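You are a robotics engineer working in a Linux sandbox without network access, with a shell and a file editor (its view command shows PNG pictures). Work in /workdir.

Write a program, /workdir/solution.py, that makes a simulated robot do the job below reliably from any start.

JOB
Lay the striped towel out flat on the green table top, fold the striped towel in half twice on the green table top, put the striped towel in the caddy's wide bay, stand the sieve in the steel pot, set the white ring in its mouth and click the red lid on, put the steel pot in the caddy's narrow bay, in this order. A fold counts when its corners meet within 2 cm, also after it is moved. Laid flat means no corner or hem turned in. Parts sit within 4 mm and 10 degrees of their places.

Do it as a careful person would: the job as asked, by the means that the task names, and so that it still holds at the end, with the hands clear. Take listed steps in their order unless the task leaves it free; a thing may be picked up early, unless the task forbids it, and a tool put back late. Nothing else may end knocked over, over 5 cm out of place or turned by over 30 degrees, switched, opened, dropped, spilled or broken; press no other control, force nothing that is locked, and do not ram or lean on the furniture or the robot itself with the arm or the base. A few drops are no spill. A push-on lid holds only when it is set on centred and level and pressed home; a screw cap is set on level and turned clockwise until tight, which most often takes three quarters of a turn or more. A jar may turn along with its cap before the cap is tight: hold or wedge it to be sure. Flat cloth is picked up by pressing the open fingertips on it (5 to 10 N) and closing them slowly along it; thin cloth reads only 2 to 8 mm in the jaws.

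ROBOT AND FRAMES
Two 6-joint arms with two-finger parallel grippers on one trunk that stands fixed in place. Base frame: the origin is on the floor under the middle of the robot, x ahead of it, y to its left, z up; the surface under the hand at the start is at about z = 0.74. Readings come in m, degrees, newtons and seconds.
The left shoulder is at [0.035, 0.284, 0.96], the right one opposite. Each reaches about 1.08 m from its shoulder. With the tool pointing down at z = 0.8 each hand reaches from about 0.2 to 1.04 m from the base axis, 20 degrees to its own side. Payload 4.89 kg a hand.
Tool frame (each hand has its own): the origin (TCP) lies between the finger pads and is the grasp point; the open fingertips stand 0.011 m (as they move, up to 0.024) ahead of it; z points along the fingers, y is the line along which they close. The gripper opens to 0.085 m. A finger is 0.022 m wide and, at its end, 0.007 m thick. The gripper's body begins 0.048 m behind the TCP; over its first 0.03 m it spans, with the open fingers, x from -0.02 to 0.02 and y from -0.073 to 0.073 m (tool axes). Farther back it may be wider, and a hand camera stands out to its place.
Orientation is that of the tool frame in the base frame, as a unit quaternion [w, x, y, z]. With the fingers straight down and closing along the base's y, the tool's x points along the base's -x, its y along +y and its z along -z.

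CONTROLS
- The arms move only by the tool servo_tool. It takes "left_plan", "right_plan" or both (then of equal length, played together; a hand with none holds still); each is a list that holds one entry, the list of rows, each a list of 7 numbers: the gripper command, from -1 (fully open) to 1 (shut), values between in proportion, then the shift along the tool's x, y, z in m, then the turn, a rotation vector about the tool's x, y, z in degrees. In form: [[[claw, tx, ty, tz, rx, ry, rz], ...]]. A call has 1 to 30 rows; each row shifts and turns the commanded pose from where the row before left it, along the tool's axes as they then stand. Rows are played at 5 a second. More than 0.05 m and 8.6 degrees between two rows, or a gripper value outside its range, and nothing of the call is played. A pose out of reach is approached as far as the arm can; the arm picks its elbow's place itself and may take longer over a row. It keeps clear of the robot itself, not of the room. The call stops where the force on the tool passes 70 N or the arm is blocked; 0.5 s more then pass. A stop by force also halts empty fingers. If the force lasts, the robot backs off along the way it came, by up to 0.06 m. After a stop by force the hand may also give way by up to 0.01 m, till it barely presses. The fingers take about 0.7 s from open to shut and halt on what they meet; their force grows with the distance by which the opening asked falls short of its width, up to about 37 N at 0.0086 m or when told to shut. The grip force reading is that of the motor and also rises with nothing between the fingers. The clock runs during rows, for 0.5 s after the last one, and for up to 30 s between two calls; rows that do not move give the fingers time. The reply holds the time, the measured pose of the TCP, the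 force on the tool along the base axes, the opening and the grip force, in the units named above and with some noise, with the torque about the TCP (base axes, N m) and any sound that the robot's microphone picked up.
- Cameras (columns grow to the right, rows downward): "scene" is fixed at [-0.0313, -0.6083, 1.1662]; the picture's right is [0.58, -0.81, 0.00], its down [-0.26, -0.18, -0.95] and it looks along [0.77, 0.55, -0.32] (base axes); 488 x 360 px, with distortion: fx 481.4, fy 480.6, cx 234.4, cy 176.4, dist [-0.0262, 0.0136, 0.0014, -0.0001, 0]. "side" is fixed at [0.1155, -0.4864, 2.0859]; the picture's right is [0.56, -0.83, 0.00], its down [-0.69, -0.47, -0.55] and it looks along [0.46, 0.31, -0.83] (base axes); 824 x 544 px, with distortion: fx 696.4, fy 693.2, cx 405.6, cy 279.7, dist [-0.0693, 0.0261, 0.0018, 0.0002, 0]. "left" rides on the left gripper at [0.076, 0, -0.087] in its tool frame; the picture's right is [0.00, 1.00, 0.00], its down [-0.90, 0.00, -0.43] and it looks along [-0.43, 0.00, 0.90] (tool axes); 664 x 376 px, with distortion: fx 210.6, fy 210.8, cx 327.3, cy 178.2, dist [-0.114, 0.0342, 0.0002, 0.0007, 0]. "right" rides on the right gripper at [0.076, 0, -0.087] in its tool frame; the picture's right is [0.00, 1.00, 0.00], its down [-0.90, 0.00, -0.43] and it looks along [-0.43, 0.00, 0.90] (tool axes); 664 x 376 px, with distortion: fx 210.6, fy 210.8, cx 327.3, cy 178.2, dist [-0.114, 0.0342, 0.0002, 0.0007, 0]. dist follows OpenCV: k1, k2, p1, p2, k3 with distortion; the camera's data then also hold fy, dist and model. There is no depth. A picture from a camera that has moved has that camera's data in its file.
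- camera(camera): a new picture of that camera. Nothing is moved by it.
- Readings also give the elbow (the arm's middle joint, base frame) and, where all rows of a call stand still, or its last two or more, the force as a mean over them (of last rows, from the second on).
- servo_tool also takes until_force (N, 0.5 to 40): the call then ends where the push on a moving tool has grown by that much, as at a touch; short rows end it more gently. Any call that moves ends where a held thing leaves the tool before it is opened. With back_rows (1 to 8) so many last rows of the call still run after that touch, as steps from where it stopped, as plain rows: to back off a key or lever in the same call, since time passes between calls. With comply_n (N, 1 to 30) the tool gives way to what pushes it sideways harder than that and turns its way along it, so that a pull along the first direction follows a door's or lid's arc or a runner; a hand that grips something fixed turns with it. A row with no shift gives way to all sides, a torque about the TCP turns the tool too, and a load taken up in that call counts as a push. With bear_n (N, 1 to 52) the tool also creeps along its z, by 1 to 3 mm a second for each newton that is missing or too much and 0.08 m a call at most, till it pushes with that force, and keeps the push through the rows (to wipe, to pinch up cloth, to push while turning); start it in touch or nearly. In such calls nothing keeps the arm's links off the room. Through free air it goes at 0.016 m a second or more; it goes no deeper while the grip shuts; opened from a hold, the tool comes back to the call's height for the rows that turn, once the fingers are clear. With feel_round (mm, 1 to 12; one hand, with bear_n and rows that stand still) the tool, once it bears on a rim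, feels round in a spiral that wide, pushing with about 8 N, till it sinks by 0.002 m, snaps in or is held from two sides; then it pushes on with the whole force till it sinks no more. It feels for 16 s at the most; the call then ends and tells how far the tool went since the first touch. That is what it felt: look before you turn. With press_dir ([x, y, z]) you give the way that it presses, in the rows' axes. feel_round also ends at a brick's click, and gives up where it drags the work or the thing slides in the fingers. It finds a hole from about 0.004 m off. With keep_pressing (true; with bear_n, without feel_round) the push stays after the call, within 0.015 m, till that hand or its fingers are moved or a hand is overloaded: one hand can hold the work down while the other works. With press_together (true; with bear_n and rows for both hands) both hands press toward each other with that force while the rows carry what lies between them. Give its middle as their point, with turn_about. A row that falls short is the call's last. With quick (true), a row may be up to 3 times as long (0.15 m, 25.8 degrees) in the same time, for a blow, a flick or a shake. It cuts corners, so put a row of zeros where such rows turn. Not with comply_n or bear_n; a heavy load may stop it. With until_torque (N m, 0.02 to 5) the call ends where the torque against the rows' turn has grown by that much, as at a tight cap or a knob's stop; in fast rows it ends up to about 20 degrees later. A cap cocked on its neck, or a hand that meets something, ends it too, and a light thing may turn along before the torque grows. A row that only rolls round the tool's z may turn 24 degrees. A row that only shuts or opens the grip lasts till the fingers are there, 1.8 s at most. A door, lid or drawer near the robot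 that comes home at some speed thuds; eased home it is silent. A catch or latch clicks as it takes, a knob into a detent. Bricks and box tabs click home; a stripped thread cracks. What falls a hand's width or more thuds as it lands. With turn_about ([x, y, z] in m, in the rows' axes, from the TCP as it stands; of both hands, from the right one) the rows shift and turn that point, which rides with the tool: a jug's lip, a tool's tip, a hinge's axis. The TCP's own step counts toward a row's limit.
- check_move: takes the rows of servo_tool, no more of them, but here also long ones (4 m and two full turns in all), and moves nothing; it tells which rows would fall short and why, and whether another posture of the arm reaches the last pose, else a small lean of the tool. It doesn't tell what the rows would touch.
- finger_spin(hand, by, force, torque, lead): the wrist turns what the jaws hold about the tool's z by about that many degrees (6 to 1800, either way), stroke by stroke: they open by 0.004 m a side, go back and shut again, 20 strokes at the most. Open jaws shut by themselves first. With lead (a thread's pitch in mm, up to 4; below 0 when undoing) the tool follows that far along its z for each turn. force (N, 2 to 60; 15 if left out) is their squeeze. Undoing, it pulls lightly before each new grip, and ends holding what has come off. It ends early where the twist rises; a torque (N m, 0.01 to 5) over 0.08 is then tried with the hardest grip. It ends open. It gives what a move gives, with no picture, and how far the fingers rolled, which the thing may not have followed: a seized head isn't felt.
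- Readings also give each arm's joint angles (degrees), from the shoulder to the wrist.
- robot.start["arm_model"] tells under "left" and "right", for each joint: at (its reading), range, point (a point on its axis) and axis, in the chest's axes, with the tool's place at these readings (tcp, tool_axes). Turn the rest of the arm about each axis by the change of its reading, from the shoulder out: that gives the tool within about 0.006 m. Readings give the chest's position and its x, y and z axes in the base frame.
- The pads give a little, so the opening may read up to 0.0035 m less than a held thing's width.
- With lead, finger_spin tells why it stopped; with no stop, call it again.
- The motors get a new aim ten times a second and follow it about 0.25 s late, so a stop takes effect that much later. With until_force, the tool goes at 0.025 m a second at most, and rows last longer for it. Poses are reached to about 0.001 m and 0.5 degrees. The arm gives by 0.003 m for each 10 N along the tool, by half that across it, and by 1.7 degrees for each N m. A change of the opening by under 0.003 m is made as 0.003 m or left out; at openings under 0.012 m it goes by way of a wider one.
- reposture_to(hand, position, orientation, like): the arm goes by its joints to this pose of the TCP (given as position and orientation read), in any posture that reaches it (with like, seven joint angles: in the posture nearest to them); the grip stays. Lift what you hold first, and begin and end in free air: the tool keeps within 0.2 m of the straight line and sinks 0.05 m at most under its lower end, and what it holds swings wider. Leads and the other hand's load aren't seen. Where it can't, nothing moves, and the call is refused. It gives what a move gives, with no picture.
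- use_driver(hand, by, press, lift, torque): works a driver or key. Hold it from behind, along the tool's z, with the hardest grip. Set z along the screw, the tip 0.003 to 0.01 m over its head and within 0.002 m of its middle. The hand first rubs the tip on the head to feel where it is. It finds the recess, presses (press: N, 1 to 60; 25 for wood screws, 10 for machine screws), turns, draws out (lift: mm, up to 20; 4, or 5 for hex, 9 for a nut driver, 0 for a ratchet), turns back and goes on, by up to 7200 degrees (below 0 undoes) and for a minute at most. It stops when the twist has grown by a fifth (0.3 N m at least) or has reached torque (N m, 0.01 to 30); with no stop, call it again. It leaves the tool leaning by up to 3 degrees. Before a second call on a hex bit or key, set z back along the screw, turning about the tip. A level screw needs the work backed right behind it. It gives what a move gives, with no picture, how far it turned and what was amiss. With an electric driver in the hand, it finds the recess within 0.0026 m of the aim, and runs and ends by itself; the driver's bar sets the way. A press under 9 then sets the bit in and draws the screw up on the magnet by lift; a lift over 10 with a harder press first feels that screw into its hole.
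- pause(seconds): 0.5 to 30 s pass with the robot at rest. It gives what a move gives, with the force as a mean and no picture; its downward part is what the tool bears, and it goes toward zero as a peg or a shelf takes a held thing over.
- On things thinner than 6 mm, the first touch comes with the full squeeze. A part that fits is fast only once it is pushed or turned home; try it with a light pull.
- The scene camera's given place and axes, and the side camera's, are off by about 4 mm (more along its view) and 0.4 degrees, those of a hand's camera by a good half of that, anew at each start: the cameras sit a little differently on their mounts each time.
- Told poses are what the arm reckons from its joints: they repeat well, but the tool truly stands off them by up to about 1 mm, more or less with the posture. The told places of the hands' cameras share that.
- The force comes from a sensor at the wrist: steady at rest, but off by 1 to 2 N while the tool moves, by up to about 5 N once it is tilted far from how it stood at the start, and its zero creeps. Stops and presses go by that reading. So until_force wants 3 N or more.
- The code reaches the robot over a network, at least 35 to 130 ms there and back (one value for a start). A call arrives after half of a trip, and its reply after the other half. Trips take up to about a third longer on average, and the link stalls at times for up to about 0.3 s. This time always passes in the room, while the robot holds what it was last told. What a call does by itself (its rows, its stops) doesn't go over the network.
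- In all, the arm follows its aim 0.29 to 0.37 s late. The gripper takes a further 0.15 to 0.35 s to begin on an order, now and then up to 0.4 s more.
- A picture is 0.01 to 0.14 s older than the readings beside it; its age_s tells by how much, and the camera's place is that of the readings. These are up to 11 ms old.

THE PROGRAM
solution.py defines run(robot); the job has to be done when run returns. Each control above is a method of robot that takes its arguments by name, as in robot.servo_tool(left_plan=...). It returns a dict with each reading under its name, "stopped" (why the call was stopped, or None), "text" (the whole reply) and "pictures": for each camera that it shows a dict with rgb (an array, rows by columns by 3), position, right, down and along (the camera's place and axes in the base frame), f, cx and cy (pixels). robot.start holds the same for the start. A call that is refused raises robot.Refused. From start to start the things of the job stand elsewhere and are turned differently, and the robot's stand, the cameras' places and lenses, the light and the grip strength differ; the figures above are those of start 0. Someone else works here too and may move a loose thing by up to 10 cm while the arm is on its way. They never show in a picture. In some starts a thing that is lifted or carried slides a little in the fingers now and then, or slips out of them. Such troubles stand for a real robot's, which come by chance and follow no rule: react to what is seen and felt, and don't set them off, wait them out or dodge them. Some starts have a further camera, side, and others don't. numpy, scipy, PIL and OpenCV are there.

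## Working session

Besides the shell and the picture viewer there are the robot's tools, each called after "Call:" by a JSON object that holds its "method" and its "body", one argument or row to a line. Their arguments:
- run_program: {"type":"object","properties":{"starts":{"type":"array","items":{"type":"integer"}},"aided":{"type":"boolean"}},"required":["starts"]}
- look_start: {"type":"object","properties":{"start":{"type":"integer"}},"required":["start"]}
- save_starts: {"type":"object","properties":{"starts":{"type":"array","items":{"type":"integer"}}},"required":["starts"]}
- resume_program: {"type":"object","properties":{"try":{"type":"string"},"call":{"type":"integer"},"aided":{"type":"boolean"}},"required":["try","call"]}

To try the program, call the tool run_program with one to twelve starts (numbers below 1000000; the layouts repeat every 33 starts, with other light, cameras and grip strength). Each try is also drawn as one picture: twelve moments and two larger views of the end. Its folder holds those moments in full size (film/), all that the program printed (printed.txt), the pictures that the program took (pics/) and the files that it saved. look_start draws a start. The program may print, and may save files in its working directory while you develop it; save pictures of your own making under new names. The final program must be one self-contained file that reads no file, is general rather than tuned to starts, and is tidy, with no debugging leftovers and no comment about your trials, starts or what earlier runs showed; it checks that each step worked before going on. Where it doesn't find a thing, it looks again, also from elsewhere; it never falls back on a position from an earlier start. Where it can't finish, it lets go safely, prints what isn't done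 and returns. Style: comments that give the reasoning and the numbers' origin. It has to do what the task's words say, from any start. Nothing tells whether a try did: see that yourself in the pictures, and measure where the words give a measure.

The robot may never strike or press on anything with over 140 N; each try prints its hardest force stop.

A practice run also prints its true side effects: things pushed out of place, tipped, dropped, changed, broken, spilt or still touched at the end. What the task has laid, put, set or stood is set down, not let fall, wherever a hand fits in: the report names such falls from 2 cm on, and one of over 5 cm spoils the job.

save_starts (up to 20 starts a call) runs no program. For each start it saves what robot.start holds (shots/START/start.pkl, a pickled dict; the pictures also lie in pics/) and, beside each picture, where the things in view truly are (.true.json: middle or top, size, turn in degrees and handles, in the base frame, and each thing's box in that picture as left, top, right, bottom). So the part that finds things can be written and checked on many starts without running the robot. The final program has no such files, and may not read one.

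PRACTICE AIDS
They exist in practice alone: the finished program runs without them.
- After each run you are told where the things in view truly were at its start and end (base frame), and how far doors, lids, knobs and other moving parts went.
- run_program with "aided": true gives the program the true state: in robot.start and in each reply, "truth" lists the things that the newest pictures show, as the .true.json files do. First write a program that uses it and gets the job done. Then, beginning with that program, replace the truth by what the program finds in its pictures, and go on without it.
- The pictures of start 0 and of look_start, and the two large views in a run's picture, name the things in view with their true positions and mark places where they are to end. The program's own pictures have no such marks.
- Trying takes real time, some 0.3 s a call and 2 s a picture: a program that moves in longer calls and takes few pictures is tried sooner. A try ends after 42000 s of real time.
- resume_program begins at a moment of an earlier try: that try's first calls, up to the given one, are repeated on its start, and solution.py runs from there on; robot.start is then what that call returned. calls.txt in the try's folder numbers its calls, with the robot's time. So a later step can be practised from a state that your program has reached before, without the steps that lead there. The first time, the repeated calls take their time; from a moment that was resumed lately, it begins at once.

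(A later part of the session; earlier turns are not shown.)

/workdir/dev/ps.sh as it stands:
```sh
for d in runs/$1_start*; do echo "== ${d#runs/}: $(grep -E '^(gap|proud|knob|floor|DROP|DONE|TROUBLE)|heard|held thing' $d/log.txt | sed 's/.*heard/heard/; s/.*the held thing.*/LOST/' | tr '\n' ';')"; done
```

Call:
{"method": "run_program", "body": {
  "starts": [0,4,5,8,9,10,11,13,14,15,16,17],
  "aided": true
}}

```text
start 0: the program ran to its end; ended at 77 s after 60 calls; force stops 0; side effects: washer ring on the floor; picture: runs/057_start0/film.png
truly, at the start (base frame, m): striped towel middle [0.906, 0.158, 0.758], its own corners [[0.771, 0.143, 0.773], [0.868, 0.166, 0.741], [1.013, 0.236, 0.741], [0.919, 0.059, 0.741]], 25% lying open; green table top top [0.875, 0.15, 0.74], turned -90.0 degrees; caddy's wide bay top [0.905, -0.213, 0.745], turned -90.0 degrees; steel pot middle [0.669, -0.248, 0.768], turned -95.0 degrees; brass sieve middle [0.625, -0.123, 0.764], turned 88.0 degrees; splash ring middle [0.701, -0.12, 0.747], turned -79.0 degrees; washer lid middle [0.679, -0.325, 0.75], turned 166.0 degrees; caddy's narrow bay top [0.905, -0.34, 0.745], turned -90.0 degrees; wooden caddy middle [0.905, -0.25, 0.756], turned -90.0 degrees
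truly, at the end (base frame, m): striped towel middle [0.906, 0.158, 0.758], its own corners [[0.771, 0.143, 0.773], [0.868, 0.166, 0.741], [1.013, 0.236, 0.741], [0.919, 0.059, 0.741]], 25% lying open; green table top top [0.875, 0.15, 0.74], turned -90.0 degrees; caddy's wide bay top [0.905, -0.213, 0.745], turned -90.0 degrees; steel pot middle [0.67, -0.25, 0.768], turned -95.0 degrees; brass sieve middle [0.67, -0.249, 0.768], turned 152.0 degrees; splash ring middle [0.164, -0.481, 0.007], turned 112.0 degrees; washer lid middle [0.679, -0.325, 0.75], turned 166.0 degrees; caddy's narrow bay top [0.905, -0.34, 0.745], turned -90.0 degrees; folded yellow t-shirt middle [0.808, 0.548, 0.77], turned -89.0 degrees; folded yellow t-shirt middle [0.803, 0.552, 0.75], turned -91.0 degrees; door lever middle [0.489, 0.772, 1.021], turned to -0.0 degrees (shut 0.0, open 40.0)
truly, parts that move: door lever turns from 0 (shut) to 40 (open) degrees: -0 at the start, -0 to -0 on the way, -0 at the end

start 4: the program ran to its end; ended at 132 s after 90 calls; force stops 1, the hardest at 70 N; side effects: none; picture: runs/057_start4/film.png
truly, at the start (base frame, m): striped towel middle [0.892, 0.228, 0.76], its own corners [[0.766, 0.186, 0.748], [0.842, 0.235, 0.741], [1.011, 0.299, 0.741], [0.933, 0.164, 0.741]], 21% lying open; green table top top [0.875, 0.15, 0.74], turned -90.0 degrees; caddy's wide bay top [0.905, -0.213, 0.745], turned -90.0 degrees; steel pot middle [0.723, -0.13, 0.768], turned 51.0 degrees; brass sieve middle [0.716, -0.205, 0.764], turned -179.0 degrees; splash ring middle [0.649, -0.286, 0.747], turned 60.0 degrees; washer lid middle [0.674, -0.37, 0.75], turned 114.0 degrees; caddy's narrow bay top [0.905, -0.34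, 0.745], turned -90.0 degrees; folded yellow t-shirt middle [0.808, 0.548, 0.77], turned -89.0 degrees; folded yellow t-shirt middle [0.803, 0.552, 0.75], turned -91.0 degrees
truly, at the end (base frame, m): 
truly, parts that move: door lever turns from 0 (shut) to 40 (open) degrees: -0 at the start, -0 to -0 on the way, -0 at the end

start 5: the program ran to its end; ended at 62 s after 48 calls; force stops 0; side effects: washer sieve on the floor; picture: runs/057_start5/film.png
truly, at the start (base frame, m): striped towel middle [0.899, 0.213, 0.757], its own corners [[0.785, 0.183, 0.744], [0.857, 0.223, 0.741], [1.022, 0.28, 0.741], [0.922, 0.129, 0.741]], 23% lying open; green table top top [0.875, 0.15, 0.74], turned -90.0 degrees; caddy's wide bay top [0.905, -0.213, 0.745], turned -90.0 degrees; steel pot middle [0.72, -0.126, 0.768], turned -80.0 degrees; brass sieve middle [0.69, -0.283, 0.764], turned -137.0 degrees; splash ring middle [0.696, -0.202, 0.747], turned -162.0 degrees; washer lid middle [0.69, -0.382, 0.75], turned 66.0 degrees; caddy's narrow bay top [0.905, -0.34, 0.745], turned -90.0 degrees
truly, at the end (base frame, m): striped towel middle [0.899, 0.213, 0.757], its own corners [[0.785, 0.183, 0.744], [0.857, 0.223, 0.741], [1.022, 0.28, 0.741], [0.922, 0.129, 0.741]], 23% lying open; green table top top [0.875, 0.15, 0.74], turned -90.0 degrees; caddy's wide bay top [0.905, -0.213, 0.745], turned -90.0 degrees; steel pot middle [0.72, -0.126, 0.768], turned -80.0 degrees; brass sieve middle [0.074, -0.672, 0.013], turned 102.0 degrees; splash ring middle [0.696, -0.202, 0.747], turned -162.0 degrees; washer lid middle [0.69, -0.382, 0.75], turned 66.0 degrees; caddy's narrow bay top [0.905, -0.34, 0.745], turned -90.0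 degrees; folded yellow t-shirt middle [0.808, 0.548, 0.77], turned -89.0 degrees; folded yellow t-shirt middle [0.803, 0.552, 0.75], turned -91.0 degrees; door lever middle [0.489, 0.772, 1.021], turned to -0.0 degrees (shut 0.0, open 40.0)
truly, parts that move: door lever turns from 0 (shut) to 40 (open) degrees: -0 at the start, -0 to -0 on the way, -0 at the end

start 8: the program ran to its end; ended at 201 s after 128 calls; force stops 0; side effects: none; picture: runs/057_start8/film.png
truly, at the start (base frame, m): striped towel middle [0.906, 0.265, 0.762], its own corners [[0.793, 0.222, 0.748], [0.867, 0.274, 0.741], [1.016, 0.344, 0.741], [0.959, 0.185, 0.741]], 21% lying open; green table top top [0.875, 0.2, 0.74], turned -90.0 degrees; caddy's wide bay top [0.905, -0.163, 0.745], turned -90.0 degrees; steel pot middle [0.716, -0.07, 0.768], turned 35.0 degrees; brass sieve middle [0.636, -0.21, 0.764], turned 130.0 degrees; splash ring middle [0.728, -0.31, 0.747], turned -75.0 degrees; washer lid middle [0.632, -0.324, 0.75], turned -34.0 degrees; caddy's narrow bay top [0.905, -0.29, 0.745], turned -90.0 degrees
truly, at the end (base frame, m): striped towel middle [0.906, 0.265, 0.762], its own corners [[0.793, 0.222, 0.748], [0.867, 0.274, 0.741], [1.016, 0.344, 0.741], [0.959, 0.185, 0.741]], 21% lying open; green table top top [0.875, 0.2, 0.74], turned -90.0 degrees; caddy's wide bay top [0.905, -0.163, 0.745], turned -90.0 degrees; steel pot middle [0.716, -0.068, 0.768], turned 39.0 degrees; brass sieve middle [0.715, -0.069, 0.768], turned 51.0 degrees; splash ring middle [0.715, -0.068, 0.797], turned 136.0 degrees; washer lid middle [0.658, -0.354, 0.75], turned -47.0 degrees; caddy's narrow bay top [0.905, -0.29, 0.745], turned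 -90.0 degrees; folded yellow t-shirt middle [0.808, 0.598, 0.77], turned -89.0 degrees; folded yellow t-shirt middle [0.803, 0.602, 0.75], turned -91.0 degrees; door lever middle [0.489, 0.822, 1.021], turned to -0.0 degrees (shut 0.0, open 40.0); wooden caddy middle [0.905, -0.2, 0.756], turned -90.0 degrees
truly, parts that move: door lever turns from 0 (shut) to 40 (open) degrees: -0 at the start, -0 to -0 on the way, -0 at the end

start 9: the program ran to its end; ended at 205 s after 150 calls; force stops 0; side effects: none; picture: runs/057_start9/film.png
truly, at the start (base frame, m): striped towel middle [0.844, 0.194, 0.759], its own corners [[0.736, 0.158, 0.744], [0.811, 0.186, 0.741], [0.948, 0.293, 0.741], [0.812, 0.222, 0.785]], 21% lying open; green table top top [0.875, 0.15, 0.74], turned -90.0 degrees; caddy's wide bay top [0.905, -0.213, 0.745], turned -90.0 degrees; steel pot middle [0.721, -0.194, 0.768], turned -176.0 degrees; brass sieve middle [0.656, -0.149, 0.764], turned -72.0 degrees; splash ring middle [0.718, -0.276, 0.747], turned -150.0 degrees; washer lid middle [0.722, -0.362, 0.75], turned 164.0 degrees; caddy's narrow bay top [0.905, -0.34, 0.745], turned -90.0 degrees; wooden caddy middle [0.905, -0.25, 0.756], turned -90.0 degrees
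truly, at the end (base frame, m): striped towel middle [0.844, 0.194, 0.759], its own corners [[0.736, 0.158, 0.744], [0.811, 0.186, 0.741], [0.948, 0.293, 0.741], [0.812, 0.222, 0.785]], 21% lying open; green table top top [0.875, 0.15, 0.74], turned -90.0 degrees; caddy's wide bay top [0.905, -0.213, 0.745], turned -90.0 degrees; steel pot middle [0.826, -0.236, 0.77], turned -176.0 degrees; brass sieve middle [0.826, -0.224, 0.765], turned 23.0 degrees; splash ring middle [0.824, -0.206, 0.771], turned 15.0 degrees; washer lid middle [0.824, -0.207, 0.772], turned 5.0 degrees; caddy's narrow bay top [0.905, -0.34, 0.745], turned -90.0 degrees; folded yellow t-shirt middle [0.808, 0.548, 0.77], turned -89.0 degrees; folded yellow t-shirt middle [0.803, 0.552, 0.75], turned -91.0 degrees; door lever middle [0.489, 0.772, 1.021], turned to -0.0 degrees (shut 0.0, open 40.0)
truly, parts that move: door lever turns from 0 (shut) to 40 (open) degrees: -0 at the start, -0 to -0 on the way, -0 at the end

start 10: the program ran to its end; ended at 48 s after 41 calls; force stops 0; side effects: washer sieve on the floor; picture: runs/057_start10/film.png
truly, at the start (base frame, m): striped towel middle [0.907, 0.221, 0.762], its own corners [[0.802, 0.167, 0.744], [0.865, 0.23, 0.741], [1.012, 0.302, 0.741], [0.95, 0.155, 0.741]], 20% lying open; green table top top [0.875, 0.15, 0.74], turned -90.0 degrees; caddy's wide bay top [0.905, -0.213, 0.745], turned -90.0 degrees; steel pot middle [0.615, -0.201, 0.768], turned -80.0 degrees; brass sieve middle [0.717, -0.172, 0.764], turned -75.0 degrees; splash ring middle [0.694, -0.315, 0.747], turned -165.0 degrees; washer lid middle [0.717, -0.418, 0.75], turned -70.0 degrees; caddy's narrow bay top [0.905, -0.34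, 0.745], turned -90.0 degrees
truly, at the end (base frame, m): striped towel middle [0.907, 0.221, 0.762], its own corners [[0.802, 0.167, 0.744], [0.865, 0.23, 0.741], [1.012, 0.302, 0.741], [0.95, 0.155, 0.741]], 20% lying open; green table top top [0.875, 0.15, 0.74], turned -90.0 degrees; caddy's wide bay top [0.905, -0.213, 0.745], turned -90.0 degrees; steel pot middle [0.615, -0.201, 0.768], turned -80.0 degrees; brass sieve middle [0.233, 0.08, 0.024], turned 10.0 degrees; splash ring middle [0.694, -0.315, 0.747], turned -165.0 degrees; washer lid middle [0.717, -0.418, 0.75], turned -70.0 degrees; caddy's narrow bay top [0.905, -0.34, 0.745], turned -90.0 degrees; folded yellow t-shirt middle [0.808, 0.548, 0.77], turned -89.0 degrees; folded yellow t-shirt middle [0.803, 0.552, 0.75], turned -91.0 degrees; door lever middle [0.489, 0.772, 1.021], turned to -0.0 degrees (shut 0.0, open 40.0)
truly, parts that move: door lever turns from 0 (shut) to 40 (open) degrees: -0 at the start, -0 to -0 on the way, -0 at the end

start 11: the program ran to its end; ended at 164 s after 113 calls; force stops 0; side effects: none; picture: runs/057_start11/film.png
truly, at the start (base frame, m): striped towel middle [0.842, 0.189, 0.759], its own corners [[0.715, 0.16, 0.764], [0.803, 0.201, 0.741], [0.952, 0.267, 0.741], [0.846, 0.093, 0.741]], 24% lying open; green table top top [0.875, 0.15, 0.74], turned -90.0 degrees; caddy's wide bay top [0.905, -0.213, 0.745], turned -90.0 degrees; steel pot middle [0.651, -0.274, 0.768], turned 73.0 degrees; brass sieve middle [0.703, -0.155, 0.764], turned -22.0 degrees; splash ring middle [0.73, -0.26, 0.747], turned 178.0 degrees; washer lid middle [0.704, -0.36, 0.75], turned 174.0 degrees; caddy's narrow bay top [0.905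, -0.34, 0.745], turned -90.0 degrees
truly, at the end (base frame, m): striped towel middle [0.842, 0.189, 0.759], its own corners [[0.715, 0.16, 0.764], [0.803, 0.201, 0.741], [0.952, 0.267, 0.741], [0.846, 0.093, 0.741]], 24% lying open; green table top top [0.875, 0.15, 0.74], turned -90.0 degrees; caddy's wide bay top [0.905, -0.213, 0.745], turned -90.0 degrees; steel pot middle [0.9, -0.336, 0.773], turned 68.0 degrees; brass sieve middle [0.901, -0.336, 0.773], turned 47.0 degrees; splash ring middle [0.9, -0.335, 0.802], turned -89.0 degrees; washer lid middle [0.9, -0.336, 0.802], turned 61.0 degrees; caddy's narrow bay top [0.905, -0.34, 0.745], turned -90.0 degrees; wooden caddy middle [0.905, -0.25, 0.756], turned -90.0 degrees; folded yellow t-shirt middle [0.808, 0.548, 0.77], turned -89.0 degrees; folded yellow t-shirt middle [0.803, 0.552, 0.75], turned -91.0 degrees; door lever middle [0.489, 0.772, 1.021], turned to -0.0 degrees (shut 0.0, open 40.0)
truly, parts that move: door lever turns from 0 (shut) to 40 (open) degrees: -0 at the start, -0 to -0 on the way, -0 at the end

start 13: the program ran to its end; ended at 89 s after 59 calls; force stops 0; side effects: washer ring is still touched; picture: runs/057_start13/film.png
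truly, at the start (base frame, m): striped towel middle [0.903, 0.219, 0.758], its own corners [[0.786, 0.175, 0.768], [0.857, 0.221, 0.741], [1.005, 0.267, 0.748], [0.89, 0.316, 0.741]], 24% lying open; green table top top [0.875, 0.15, 0.74], turned -90.0 degrees; caddy's wide bay top [0.905, -0.213, 0.745], turned -90.0 degrees; steel pot middle [0.733, -0.17, 0.768], turned 85.0 degrees; brass sieve middle [0.722, -0.25, 0.764], turned -172.0 degrees; splash ring middle [0.646, -0.184, 0.747], turned -39.0 degrees; washer lid middle [0.682, -0.362, 0.75], turned -2.0 degrees; caddy's narrow bay top [0.905, -0.34, 0.745], turned -90.0 degrees; wooden caddy middle [0.905, -0.25, 0.756], turned -90.0 degrees
truly, at the end (base frame, m): striped towel middle [0.903, 0.219, 0.758], its own corners [[0.786, 0.175, 0.768], [0.857, 0.221, 0.741], [1.005, 0.267, 0.748], [0.89, 0.316, 0.741]], 24% lying open; green table top top [0.875, 0.15, 0.74], turned -90.0 degrees; caddy's wide bay top [0.905, -0.213, 0.745], turned -90.0 degrees; steel pot middle [0.736, -0.168, 0.768], turned 86.0 degrees; brass sieve middle [0.737, -0.168, 0.768], turned 87.0 degrees; splash ring middle [0.862, 0.155, 0.956], turned -15.0 degrees; washer lid middle [0.682, -0.362, 0.75], turned -2.0 degrees; caddy's narrow bay top [0.905, -0.34, 0.745], turned -90.0 degrees; folded yellow t-shirt middle [0.808, 0.548, 0.77], turned -89.0 degrees; folded yellow t-shirt middle [0.803, 0.552, 0.75], turned -91.0 degrees; door lever middle [0.489, 0.772, 1.021], turned to -0.0 degrees (shut 0.0, open 40.0)
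truly, parts that move: door lever turns from 0 (shut) to 40 (open) degrees: -0 at the start, -0 to -0 on the way, -0 at the end

start 14: the program ran to its end; ended at 190 s after 144 calls; force stops 0; side effects: none; picture: runs/057_start14/film.png
truly, at the start (base frame, m): striped towel middle [0.906, 0.208, 0.758], its own corners [[0.772, 0.193, 0.773], [0.868, 0.216, 0.741], [1.013, 0.286, 0.741], [0.92, 0.109, 0.741]], 25% lying open; green table top top [0.875, 0.2, 0.74], turned -90.0 degrees; caddy's wide bay top [0.905, -0.163, 0.745], turned -90.0 degrees; steel pot middle [0.653, -0.066, 0.768], turned 9.0 degrees; brass sieve middle [0.659, -0.139, 0.764], turned 169.0 degrees; splash ring middle [0.731, -0.073, 0.747], turned 84.0 degrees; washer lid middle [0.684, -0.224, 0.75], turned -122.0 degrees; caddy's narrow bay top [0.905, -0.29, 0.745], turned -90.0 degrees; folded yellow t-shirt middle [0.808, 0.598, 0.77], turned -89.0 degrees; folded yellow t-shirt middle [0.803, 0.602, 0.75], turned -91.0 degrees; wooden caddy middle [0.905, -0.2, 0.756], turned -90.0 degrees
truly, at the end (base frame, m): striped towel middle [0.906, 0.208, 0.758], its own corners [[0.772, 0.193, 0.773], [0.868, 0.216, 0.741], [1.013, 0.286, 0.741], [0.92, 0.109, 0.741]], 25% lying open; green table top top [0.875, 0.2, 0.74], turned -90.0 degrees; caddy's wide bay top [0.905, -0.163, 0.745], turned -90.0 degrees; steel pot middle [0.829, -0.183, 0.77], turned 72.0 degrees; brass sieve middle [0.841, -0.183, 0.765], turned 77.0 degrees; splash ring middle [0.859, -0.185, 0.771], turned -78.0 degrees; washer lid middle [0.858, -0.184, 0.772], turned -94.0 degrees; caddy's narrow bay top [0.905, -0.29, 0.745], turned -90.0 degrees; folded yellow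 t-shirt middle [0.808, 0.598, 0.77], turned -89.0 degrees; folded yellow t-shirt middle [0.803, 0.602, 0.75], turned -91.0 degrees; door lever middle [0.489, 0.822, 1.021], turned to -0.0 degrees (shut 0.0, open 40.0); wooden caddy middle [0.905, -0.2, 0.756], turned -90.0 degrees
truly, parts that move: door lever turns from 0 (shut) to 40 (open) degrees: -0 at the start, -0 to -0 on the way, -0 at the end

start 15: the program ran to its end; ended at 260 s after 143 calls; force stops 0; side effects: washer ring on the floor; picture: runs/057_start15/film.png
truly, at the start (base frame, m): striped towel middle [0.906, 0.158, 0.758], its own corners [[0.771, 0.143, 0.773], [0.868, 0.166, 0.741], [1.013, 0.236, 0.741], [0.919, 0.059, 0.741]], 25% lying open; green table top top [0.875, 0.15, 0.74], turned -90.0 degrees; caddy's wide bay top [0.905, -0.213, 0.745], turned -90.0 degrees; steel pot middle [0.682, -0.151, 0.768], turned 83.0 degrees; brass sieve middle [0.717, -0.22, 0.764], turned -166.0 degrees; splash ring middle [0.708, -0.293, 0.747], turned -40.0 degrees; washer lid middle [0.681, -0.392, 0.75], turned -157.0 degrees; caddy's narrow bay top [0.905, -0.34, 0.745], turned -90.0 degrees; wooden caddy middle [0.905, -0.25, 0.756], turned -90.0 degrees
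truly, at the end (base frame, m): striped towel middle [0.906, 0.158, 0.758], its own corners [[0.771, 0.143, 0.773], [0.868, 0.166, 0.741], [1.013, 0.236, 0.741], [0.919, 0.059, 0.741]], 25% lying open; green table top top [0.875, 0.15, 0.74], turned -90.0 degrees; caddy's wide bay top [0.905, -0.213, 0.745], turned -90.0 degrees; steel pot middle [0.904, -0.339, 0.773], turned 74.0 degrees; brass sieve middle [0.905, -0.34, 0.773], turned 89.0 degrees; splash ring middle [0.7, -0.424, 0.007], turned 86.0 degrees; washer lid middle [0.904, -0.339, 0.802], turned -168.0 degrees; caddy's narrow bay top [0.905, -0.34, 0.745], turned -90.0 degrees; wooden caddy middle [0.905, -0.25, 0.756], turned -90.0 degrees; folded yellow t-shirt middle [0.808, 0.548, 0.77], turned -89.0 degrees; folded yellow t-shirt middle [0.803, 0.552, 0.75], turned -91.0 degrees

start 16: the program ran to its end; ended at 519 s after 189 calls; force stops 0; side effects: none; picture: runs/057_start16/film.png
truly, at the start (base frame, m): striped towel middle [0.852, 0.172, 0.762], its own corners [[0.741, 0.129, 0.749], [0.813, 0.181, 0.741], [0.977, 0.252, 0.741], [0.858, 0.241, 0.741]], 20% lying open; green table top top [0.875, 0.15, 0.74], turned -90.0 degrees; caddy's wide bay top [0.905, -0.213, 0.745], turned -90.0 degrees; steel pot middle [0.709, -0.12, 0.768], turned 140.0 degrees; brass sieve middle [0.723, -0.205, 0.764], turned 48.0 degrees; splash ring middle [0.659, -0.348, 0.747], turned 145.0 degrees; washer lid middle [0.644, -0.24, 0.75], turned -13.0 degrees; caddy's narrow bay top [0.905, -0.34, 0.745], turned -90.0 degrees
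truly, at the end (base frame, m):

start 17: the program ran to its end; ended at 91 s after 75 calls; force stops 0; side effects: washer ring on the floor; picture: runs/057_start17/film.png
truly, at the start (base frame, m): striped towel middle [0.906, 0.158, 0.758], its own corners [[0.771, 0.143, 0.773], [0.868, 0.166, 0.741], [1.013, 0.237, 0.741], [0.919, 0.06, 0.741]], 25% lying open; green table top top [0.875, 0.15, 0.74], turned -90.0 degrees; caddy's wide bay top [0.905, -0.213, 0.745], turned -90.0 degrees; steel pot middle [0.723, -0.157, 0.768], turned 53.0 degrees; brass sieve middle [0.682, -0.291, 0.764], turned -166.0 degrees; splash ring middle [0.635, -0.144, 0.747], turned -111.0 degrees; washer lid middle [0.665, -0.364, 0.75], turned 88.0 degrees; caddy's narrow bay top [0.905, -0.34, 0.745], turned -90.0 degrees; wooden caddy middle [0.905, -0.25, 0.756], turned -90.0 degrees
truly, at the end (base frame, m): striped towel middle [0.906, 0.158, 0.758], its own corners [[0.771, 0.143, 0.773], [0.868, 0.166, 0.741], [1.013, 0.237, 0.741], [0.919, 0.06, 0.741]], 25% lying open; green table top top [0.875, 0.15, 0.74], turned -90.0 degrees; caddy's wide bay top [0.905, -0.213, 0.745], turned -90.0 degrees; steel pot middle [0.723, -0.157, 0.768], turned 52.0 degrees; brass sieve middle [0.723, -0.157, 0.768], turned -32.0 degrees; splash ring middle [0.121, -0.247, 0.007], turned 153.0 degrees; washer lid middle [0.665, -0.364, 0.75], turned 88.0 degrees; caddy's narrow bay top [0.905, -0.34, 0.745], turned -90.0 degrees; folded yellow t-shirt middle [0.808, 0.548, 0.77], turned -89.0 degrees; folded yellow t-shirt middle [0.803, 0.552, 0.75], turned -91.0 degrees; door lever middle [0.489, 0.772, 1.021], turned to -0.0 degrees (shut 0.0, open 40.0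)
truly, parts that move: door lever turns from 0 (shut) to 40 (open) degrees: -0 at the start, -0 to -0 on the way, -0 at the end
```

```bash
cd /workdir; cp dev/final_055.py solution.py; for d in runs/057_start*; do echo "== ${d#runs/}"; grep -E '^(gap|proud|knob|floor|DROP|DONE|TROUBLE)|heard|held thing' $d/log.txt | sed 's/.*DROPPING/dropping/; s/ | r .*heard/ heard/; s/^\[.*heard/heard/; s/.*the held thing.*/LOST/' | cut -c1-90 | tr '\n' ';'; echo; done
```

```text
== 057_start0
DROP sieve ([0.669, -0.249, 0.768], 0);gap sieve 0.0074;knob 0.8832;dropping ring heard: thud, thud;DROP ring ([0.164, -0.481, 0.007], 0);proud ring -0.0071;TROUBLE the ring wasn't found standing on the table;
== 057_start10
dropping sieve heard: thud;DROP sieve ([0.233, 0.079, 0.024], 0);knob 0.0;TROUBLE the sieve wasn't found standing on the table;
== 057_start11
DROP sieve ([0.652, -0.276, 0.768], 0);gap sieve 0.007;knob 0.6064;DROP ring ([0.651, -0.276, 0.797], 0);gap ring -0.0026;proud ring -0.0001;dropping lid heard: thud;DROP lid ([0.715, -0.376, 0.75], 0);gap lid 0.0169;gap felt lid 0.009;gap felt lid 0.0007;heard: snap;DROP pot ([0.746, -0.306, 0.768], 0);floor 0.0001;DONE;
== 057_start13
DROP sieve ([0.733, -0.167, 0.768], 0);gap sieve 0.0061;knob 0.7712;DROP ring ([0.736, -0.169, 0.797], 0);gap ring -0.0021;proud ring -0.0094;TROUBLE the ring wasn't found standing on the table;
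== 057_start14
DROP sieve ([0.656, -0.141, 0.764], 0);knob 0.0;gap sieve 0.0058;knob 0.9104;dropping ring heard: thud;DROP ring ([0.716, -0.09, 0.747], 0);proud ring -0.0078;gap ring 0.0058;gap felt ring -0.0001;proud ring 0.0003;dropping lid heard: thud;DROP lid ([0.664, -0.226, 0.75], 0);gap lid 0.0009;heard: snap;DROP pot ([0.829, -0.183, 0.77], 86);TROUBLE the lid wasn't found standing on the table;
== 057_start15
DROP sieve ([0.68, -0.153, 0.768], 0);gap sieve 0.0064;knob 0.9312;DROP ring ([0.68, -0.151, 0.797], 0);gap ring -0.002;proud ring -0.0001;DROP lid ([0.679, -0.162, 0.806], 36);gap lid 0.0207;heard: thud;gap lid 0.0158;gap felt lid 0.0079;gap felt lid 0.0079;gap felt lid 0.008;gap lid 0.0091;gap felt lid 0.0018;heard: snap;DROP pot ([0.689, -0.147, 0.768], 0);floor 0.0001;DONE;
== 057_start16
DROP sieve ([0.706, -0.201, 0.764], 0);knob 0.0;gap sieve 0.0062;knob 0.8624;dropping ring heard: thud;DROP ring ([0.697, -0.235, 0.747], 0);proud ring -0.0079;gap ring 0.005;gap felt ring -0.0014;proud ring 0.0003;DROP lid ([0.703, -0.222, 0.75], 180);gap lid 0.0034;gap lid 0.0167;gap felt lid 0.0156;gap felt lid 0.0149;gap felt lid 0.014;gap lid 0.0169;gap felt lid 0.0159;gap felt lid 0.015;gap felt lid 0.0143;gap lid 0.0139;gap felt lid 0.0136;gap felt lid 0.0136;gap felt lid 0.0135;gap lid 0.0169;gap felt lid 0.0157;gap felt lid 0.0149;gap felt lid 0.014;gap lid 0.017;gap felt lid 0.0159;gap felt lid 0.0151;gap felt lid 0.0142;TROUBLE the lid isn't seated;
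== 057_start17
DROP sieve ([0.719, -0.226, 0.764], 0);knob 0.0;gap sieve 0.006;knob 0.8624;dropping ring heard: thud, thud;DROP ring ([0.121, -0.247, 0.007], 180);proud ring -0.0079;TROUBLE the ring wasn't found standing on the table;
== 057_start4
DROP sieve ([0.722, -0.132, 0.768], 0);gap sieve 0.0063;knob 0.9168;dropping ring heard: thud;DROP ring ([0.684, -0.273, 0.747], 180);proud ring -0.0082;TROUBLE the ring isn't seated;
== 057_start5
DROP sieve ([0.622, -0.307, 0.753], 108);knob 0.0;LOST;heard: thud, thud;TROUBLE the sieve wasn't found standing on the table;
== 057_start8
DROP sieve ([0.668, -0.241, 0.753], 108);knob 0.0;gap sieve 0.0061;knob 0.9344;dropping ring heard: thud;DROP ring ([0.731, -0.203, 0.747], 0);proud ring -0.0078;gap ring 0.0056;gap felt ring -0.0013;proud ring -0.0001;dropping lid heard: thud;DROP lid ([0.658, -0.354, 0.75], 0);TROUBLE the lid wasn't found standing on the table;
== 057_start9
DROP sieve ([0.669, -0.143, 0.764], 0);knob 0.0;gap sieve 0.0067;knob 0.84;dropping ring heard: thud;DROP ring ([0.746, -0.254, 0.747], 0);proud ring -0.0086;gap ring -0.0002;proud ring -0.0007;dropping lid heard: thud;DROP lid ([0.714, -0.288, 0.75], 0);gap lid 0.0162;gap felt lid 0.0023;heard: snap;DROP pot ([0.826, -0.236, 0.77], 87);TROUBLE the lid wasn't found standing on the table;
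```

```bash
cd /workdir; for s in 8 13 15; do echo "=== $s"; awk -v p="$([ $s = 13 ] && echo 'DROPPING ring' || echo 'DROPPING lid')" 'index($0,p){f=1} f' runs/057_start$s/log.txt | cut -c1-170 | head -$([ $s = 15 ] && echo 75 || echo 42); done
```

```text
=== 8
[100] t=171.5 +2.4 DROPPING lid | r [0.6486, -0.2871, 0.8819] e=[-65.7, -144.1, -15.1] F=[0.2, 0.0, 0.2] w=0.0744 heard: thud
[101] t=173.7 +2.2 shut | r [0.6486, -0.2872, 0.8819] e=[-65.7, -144.2, -15.1] F=[-0.1, -0.4, 0.1] w=0.0
[102] cam right
DROP lid ([0.658, -0.354, 0.75], 0)
[103] cam right
[104] t=176.0 +2.3 6 rows {'quick': True} | r [0.7562, -0.2202, 0.9732] e=[0.2, -0.2, 0.2] F=[0.3, 0.2, 0.1] w=0.0851
[105] cam right
[106] t=178.4 +2.4 6 rows {'quick': True} | r [0.7141, -0.1488, 0.8968] e=[0.7, 0.1, -0.2] F=[0.5, -0.7, 0.2] w=0.0851
[107] cam right
centre ring [0.7126, -0.0671] 0.0239 0.9778 0.0001
   PART ring err mm [-0.3, 1.1]
[108] t=180.0 +1.6 1 rows  | r [0.7142, -0.149, 0.8969] e=[0.8, -0.1, -0.1] F=[0.5, -0.6, 0.0] w=0.0664
[109] t=181.4 +1.4 3 rows  | r [0.7139, -0.149, 0.9272] e=[0.5, -0.1, 0.3] F=[-0.6, 0.3, -0.4] w=0.0664
[110] t=182.5 +1.1 2 rows {'quick': True} | r [0.7149, -0.1428, 0.9015] e=[0.2, 0.1, 0.5] F=[-0.2, 0.0, 0.1] w=0.0664
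[111] cam right
[112] t=184.3 +1.8 4 rows {'quick': True} | r [0.6743, -0.3625, 0.9012] e=[-0.2, 0.0, 0.2] F=[0.4, -0.1, 0.7] w=0.0664
[113] cam right
[114] t=186.5 +2.2 6 rows {'quick': True} | r [0.7563, -0.2195, 0.9729] e=[0.3, 0.5, -0.1] F=[-0.1, -0.1, -0.1] w=0.0851
[115] cam right
[116] t=188.9 +2.4 6 rows {'quick': True} | r [0.658, -0.4061, 0.9013] e=[-0.1, -0.1, 0.3] F=[0.5, 0.5, -0.4] w=0.0851
[117] cam right
[118] t=191.0 +2.1 6 rows {'quick': True} | r [0.776, -0.0197, 0.973] e=[0.0, 0.3, -0.0] F=[-0.2, -0.4, 0.3] w=0.0851
[119] cam right
[120] t=193.6 +2.6 6 rows {'quick': True} | r [0.6695, -0.3703, 0.9012] e=[0.6, -0.4, 0.2] F=[-0.2, -0.1, 0.4] w=0.0851
[121] cam right
[122] t=195.7 +2.1 6 rows {'quick': True} | r [0.7366, -0.35, 0.973] e=[0.6, 0.0, -0.0] F=[-0.5, -0.3, -0.2] w=0.0851
[123] cam right
[124] t=197.8 +2.1 4 rows {'quick': True} | r [0.8767, -0.1998, 0.9727] e=[0.7, 0.2, -0.3] F=[-0.2, 0.4, 0.2] w=0.0851
[125] cam right
[126] t=200.0 +2.2 5 rows {'quick': True} | r [0.8566, 0.15, 0.9734] e=[0.6, 0.0, 0.4] F=[0.4, -0.7, 0.0] w=0.0851
[127] cam right
TROUBLE the lid wasn't found standing on the table
[128] cam right
   TRUE sieve [0.715, -0.069, 0.768] 0 [0.744, 0.793]
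   TRUE ring [0.715, -0.068, 0.797] 0 [0.79, 0.804]
   TRUE lid [0.658, -0.354, 0.75] 0 [0.74, 0.761]
   TRUE pot [0.716, -0.068, 0.768] 0 [0.74, 0.796]
=== 13
[34] t=53.3 +2.3 DROPPING ring | r [0.7325, -0.1675, 0.8299] e=[0.6, 0.2, 0.2] F=[-0.3, -0.0, 0.2] w=0.068
[35] t=55.4 +2.1 shut | r [0.7324, -0.1675, 0.8301] e=[0.5, 0.2, 0.4] F=[-0.3, -0.0, 0.4] w=0.0
[36] cam right
DROP ring ([0.736, -0.169, 0.797], 0)
[37] t=57.1 +1.7 1 rows {'until_force': 4} | r [0.7328, -0.1676, 0.8167] e=[0.4, -0.1, 3.9] F=[-0.3, 0.3, 1.4] w=0.0 !! stopped in row 1 (right hand): the force on the to
gap ring -0.0021
[38] t=62.9 +5.8 1 rows  | r [0.7326, -0.1675, 0.8171] e=[-0.2, 0.1, 0.4] F=[-0.2, 0.1, 0.9] w=0.0144
[39] t=64.3 +1.4 3 rows  | r [0.7325, -0.1675, 0.8496] e=[-0.3, 0.1, -0.4] F=[-0.3, 0.0, -0.8] w=0.0144
[40] t=65.8 +1.5 4 rows {'quick': True} | r [0.7311, -0.2434, 0.8967] e=[-0.7, 0.1, -0.3] F=[-0.4, 0.9, 0.3] w=0.0144
[41] cam right
[42] t=67.2 +1.4 2 rows {'quick': True} | r [0.7333, -0.2421, 0.8968] e=[0.1, 0.0, -0.2] F=[-0.5, -0.4, -0.2] w=0.0148
[43] cam right
centre ring [0.7335, -0.1659] 0.0231 0.8333 0.0001
   PART ring err mm [-0.7, 75.6]
[44] t=69.5 +2.3 7 rows  | r [0.7343, -0.1675, 0.8394] e=[-0.0, -0.1, 0.2] F=[-0.2, 0.1, 0.2] w=0.0148
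[45] t=70.9 +1.4 1 rows {'until_force': 4} | r [0.7338, -0.1676, 0.8224] e=[-0.5, -0.2, -0.5] F=[-0.2, 0.0, 0.5] w=0.0148
[46] t=72.8 +1.9 6 rows {'bear_n': 8} | r [0.7346, -0.1674, 0.8177] e=[0.3, 0.0, -5.2] F=[-1.3, 0.1, 5.6] w=0.0148
[47] t=73.8 +1.0 1 rows  | r [0.7346, -0.1674, 0.8178] e=[-0.0, -0.0, 0.1] F=[-0.9, 0.0, 3.3] w=0.0148
proud ring -0.0094
[48] t=75.0 +1.2 2 rows  | r [0.734, -0.1675, 0.8661] e=[-0.3, -0.1, -1.1] F=[-0.4, 0.3, -0.8] w=0.0153
[49] t=78.3 +3.3 8 rows {'quick': True} | r [0.7557, -0.2201, 0.9723] e=[-0.3, -0.1, -0.7] F=[0.0, 0.0, -0.5] w=0.0153
[50] cam right
[51] t=80.9 +2.6 4 rows {'quick': True} | r [0.7757, -0.0196, 0.9713] e=[-0.3, 0.4, -1.7] F=[-0.1, 0.3, -0.2] w=0.0153
[52] cam right
[53] t=83.1 +2.2 5 rows {'quick': True} | r [0.7352, -0.3511, 0.9719] e=[-0.8, -1.1, -1.1] F=[0.5, 0.4, 0.2] w=0.0153
[54] cam right
[55] t=85.7 +2.6 4 rows {'quick': True} | r [0.8758, -0.1998, 0.9714] e=[-0.2, 0.2, -1.6] F=[-0.4, 0.0, -0.1] w=0.0155
[56] cam right
[57] t=88.0 +2.3 5 rows {'quick': True} | r [0.8559, 0.1498, 0.9723] e=[-0.1, -0.2, -0.7] F=[-2.2, -0.6, 0.4] w=0.0155
[58] cam right
TROUBLE the ring wasn't found standing on the table
[59] cam right
   TRUE sieve [0.737, -0.168, 0.768] 0 [0.744, 0.793]
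   TRUE ring [0.862, 0.155, 0.956] 28 [0.934, 0.977]
   TRUE lid [0.682, -0.362, 0.75] 0 [0.74, 0.761]
   TRUE pot [0.736, -0.168, 0.768] 0 [0.74, 0.796]
=== 15
[68] t=103.4 +2.3 DROPPING lid | r [0.6778, -0.1503, 0.8342] e=[-1.4, 0.0, -0.9] F=[-0.3, -0.6, 0.1] w=0.0738
[69] t=105.5 +2.1 shut | r [0.6778, -0.1503, 0.8345] e=[-1.4, 0.0, -0.6] F=[-0.4, -0.6, 0.2] w=0.0522
[70] cam right
DROP lid ([0.679, -0.162, 0.806], 36)
[71] t=106.5 +1.0 1 rows  | r [0.6791, -0.1506, 0.8347] e=[0.2, -0.3, -0.3] F=[-0.6, -0.2, 0.0] w=0.0522
[72] t=107.5 +1.0 1 rows {'until_force': 4} | r [0.6792, -0.1506, 0.8344] e=[0.3, -0.3, 26.4] F=[-0.1, 0.1, 0.7] w=0.0522 !! stopped in row 1 (right hand): the force on t
gap lid 0.0207
[73] t=110.4 +2.9 11 rows  | r [0.6808, -0.3891, 0.7902] e=[0.2, 1.4, 4.1] F=[-1.7, 4.5, 13.0] w=0.0522 heard: thud
[74] t=111.5 +1.1 1 rows {'until_force': 4} | r [0.6814, -0.3898, 0.7891] e=[0.8, 0.7, 42.1] F=[0.2, -0.4, -0.1] w=0.0522 !! stopped in row 1 (right hand): the force on t
[75] t=112.8 +1.3 1 rows  | r [0.6808, -0.3905, 0.7894] e=[-0.6, -0.7, 0.3] F=[0.3, -0.3, 0.2] w=0.0661
[76] t=114.0 +1.2 3 rows  | r [0.6802, -0.3904, 0.8508] e=[-1.2, -0.6, 0.8] F=[0.0, -0.1, 0.2] w=0.0661
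[77] t=115.3 +1.3 2 rows {'quick': True} | r [0.6803, -0.467, 0.8543] e=[-0.3, -0.5, 0.3] F=[0.2, -0.4, 0.2] w=0.0661
[78] cam right
[79] t=116.5 +1.2 2 rows {'quick': True} | r [0.681, -0.4841, 0.8545] e=[-0.4, -0.9, 0.5] F=[-0.5, -0.2, 0.2] w=0.0661
[80] cam right
centre lid [0.6815, -0.4077] 0.027 0.9889 0.0001
   PART lid err mm [-0.6, 0.8]
[81] t=118.7 +2.2 5 rows  | r [0.6821, -0.4086, 0.788] e=[-1.3, -0.4, -0.1] F=[0.5, -0.2, 0.1] w=0.07
[82] t=119.6 +0.9 1 rows  | r [0.6838, -0.4087, 0.7881] e=[-0.7, -0.8, -0.1] F=[-0.2, -0.2, -0.3] w=0.07
[83] t=121.1 +1.5 1 rows {'until_force': 4} | r [0.6837, -0.4086, 0.7669] e=[-0.8, -0.7, 0.7] F=[-0.1, -0.1, 0.4] w=0.07
[84] t=123.8 +2.7 3 rows  | r [0.6837, -0.4087, 0.767] e=[-0.8, -0.8, 0.8] F=[0.0, -0.3, 0.4] w=0.0536
[85] t=126.7 +2.9 10 rows {'quick': False} | r [0.6774, -0.2268, 0.8979] e=[-1.8, -1.0, 0.9] F=[0.1, -0.2, 0.1] w=0.0536
[86] cam right
centre ring [0.6787, -0.1503] 0.0234 1.0 0.0001
   PART ring err mm [-19.3, 273.2]
[87] t=128.5 +1.8 5 rows  | r [0.6788, -0.1517, 0.8364] e=[-1.9, -0.3, 1.3] F=[-0.4, -0.1, 0.1] w=0.0536
[88] t=129.4 +0.9 1 rows  | r [0.6802, -0.1522, 0.8353] e=[-1.9, -1.1, 1.2] F=[-0.1, -0.4, 0.3] w=0.0536
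[89] t=130.6 +1.2 1 rows {'until_force': 4} | r [0.6809, -0.152, 0.8298] e=[-1.2, -0.9, 23.0] F=[-0.1, -0.5, -0.1] w=0.0536 !! stopped in row 1 (right hand): the force on
gap lid 0.0158
[90] t=148.5 +17.9 5 rows {'bear_n': 8, 'feel_round': 3} | r [0.6844, -0.152, 0.8219] e=[3.5, 0.0, -7.9] F=[-0.1, -0.4, 7.7] w=0.0536 the right tool went since the first 
gap felt lid 0.0079
[91] t=165.4 +16.9 5 rows {'bear_n': 8, 'feel_round': 3} | r [0.687, -0.1518, 0.8219] e=[2.6, 0.2, 2.4] F=[-0.4, -0.2, 7.8] w=0.0536 the right tool went since the first t
gap felt lid 0.0079
[92] t=182.3 +16.9 5 rows {'bear_n': 8, 'feel_round': 3} | r [0.6897, -0.1513, 0.822] e=[2.7, 0.5, 2.5] F=[-0.7, -0.2, 7.7] w=0.0536 the right tool went since the first t
gap felt lid 0.008
[93] t=185.2 +2.9 11 rows  | r [0.6821, -0.409, 0.7849] e=[-1.3, -0.8, -1.2] F=[-0.2, 0.2, -0.1] w=0.0536
[94] t=186.6 +1.4 1 rows {'until_force': 4} | r [0.6828, -0.409, 0.7746] e=[-0.6, -0.8, 22.3] F=[-0.3, 0.2, 1.0] w=0.0536 !! stopped in row 1 (right hand): the force on t
[95] t=187.9 +1.3 1 rows  | r [0.6828, -0.409, 0.7746] e=[0.0, 0.0, 0.0] F=[-0.1, -0.0, 0.2] w=0.0665
[96] t=189.2 +1.3 3 rows  | r [0.682, -0.409, 0.8496] e=[-0.8, 0.0, -0.4] F=[-0.1, 0.1, -0.5] w=0.0665
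[97] t=190.3 +1.1 2 rows {'quick': True} | r [0.6829, -0.4845, 0.8543] e=[-0.5, -0.3, 0.3] F=[-0.2, -0.5, 0.1] w=0.0665
[98] cam right
centre lid [0.6802, -0.408] 0.0269 0.9778 0.0001
   PART lid err mm [-0.8, 0.4]
[99] t=192.4 +2.1 5 rows  | r [0.6819, -0.4088, 0.7879] e=[-0.3, -0.2, -0.2] F=[-0.4, -0.1, 0.0] w=0.0703
[100] t=194.0 +1.6 1 rows {'until_force': 4} | r [0.6819, -0.4089, 0.7655] e=[-0.3, -0.3, -0.8] F=[-0.6, 0.1, 0.3] w=0.0703
[101] t=196.5 +2.5 3 rows  | r [0.682, -0.409, 0.7657] e=[-0.2, -0.4, -0.6] F=[-0.6, -0.0, 0.3] w=0.0532
[102] t=199.3 +2.8 10 rows {'quick': False} | r [0.6801, -0.2272, 0.8967] e=[-0.6, -0.4, -0.3] F=[-0.1, -0.1, -0.4] w=0.0532
[103] cam right
centre ring [0.6867, -0.15] 0.0234 0.9778 0.0001
   PART ring err mm [-11.3, 273.5]
[104] t=201.2 +1.9 5 rows  | r [0.6883, -0.1517, 0.8344] e=[-0.4, -0.7, -0.7] F=[-0.7, -0.1, 0.0] w=0.0532
[105] t=202.1 +0.9 1 rows  | r [0.6889, -0.1514, 0.8356] e=[-0.1, -1.0, -0.1] F=[-0.4, -0.2, 0.0] w=0.0532
[106] t=203.6 +1.5 1 rows {'until_force': 4} | r [0.6886, -0.1515, 0.8218] e=[-0.4, -1.1, 15.0] F=[0.0, -0.3, 0.3] w=0.0532 !! stopped in row 1 (right hand): the force on
gap lid 0.0091
[107] t=213.5 +9.9 5 rows {'bear_n': 8, 'feel_round': 3} | r [0.6889, -0.1474, 0.8145] e=[0.3, 4.1, -7.3] F=[-0.1, -0.1, 7.3] w=0.0532 !! stopped in row 5 (right hand): i
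gap felt lid 0.0018
[108] t=215.4 +1.9 6 rows {'bear_n': 22} | r [0.6895, -0.147, 0.8116] e=[0.6, 0.4, -0.5] F=[-4.3, -0.5, 17.2] w=0.0532 heard: snap
[109] t=216.3 +0.9 1 rows  | r [0.6893, -0.1471, 0.8117] e=[-0.2, -0.0, 0.1] F=[0.0, 1.5, 7.7] w=0.0532
[110] t=218.0 +1.7 1 rows  | r [0.6892, -0.1472, 0.8117] e=[-0.3, -0.1, 0.1] F=[-0.6, -0.2, 0.8] w=0.0665
[111] t=219.3 +1.3 3 rows  | r [0.6894, -0.1471, 0.8475] e=[-0.1, -0.0, -2.5] F=[-0.6, 0.1, 0.1] w=0.0665
[112] t=220.8 +1.5 4 rows {'quick': True} | r [0.6885, -0.2264, 0.8986] e=[0.0, 0.1, -2.4] F=[0.0, -0.2, 0.0] w=0.0665
[113] cam right
[114] t=222.0 +1.2 2 rows {'quick': True} | r [0.6877, -0.2211, 0.8988] e=[0.0, 0.1, -2.2] F=[-0.3, -0.6, 0.0] w=0.0665
[115] cam right
centre lid [0.6869, -0.1461] 0.0269 1.0 0.0
   PART lid err mm [-0.2, 1.4]
[116] cam right
   TRUE sieve [0.689, -0.147, 0.768] 0 [0.744, 0.793]
   TRUE ring [0.7, -0.424, 0.007] 0 [0.0, 0.014]
   TRUE lid [0.689, -0.148, 0.797] 0 [0.787, 0.808]
   TRUE pot [0.689, -0.148, 0.768] 0 [0.74, 0.796]
[117] t=224.2 +2.2 6 rows {'quick': True} | r [0.8788, -0.2486, 1.031] e=[0.8, 3.4, -2.0] F=[-0.5, -0.5, -0.4] w=0.0851
[118] cam right
caddy 0.004
caddy [0.902, -0.252] [-0.0, -1.0] [0.014499999582767487, 0.06419999897480011, 0.7569000124931335, 0.08959999680519104]
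```

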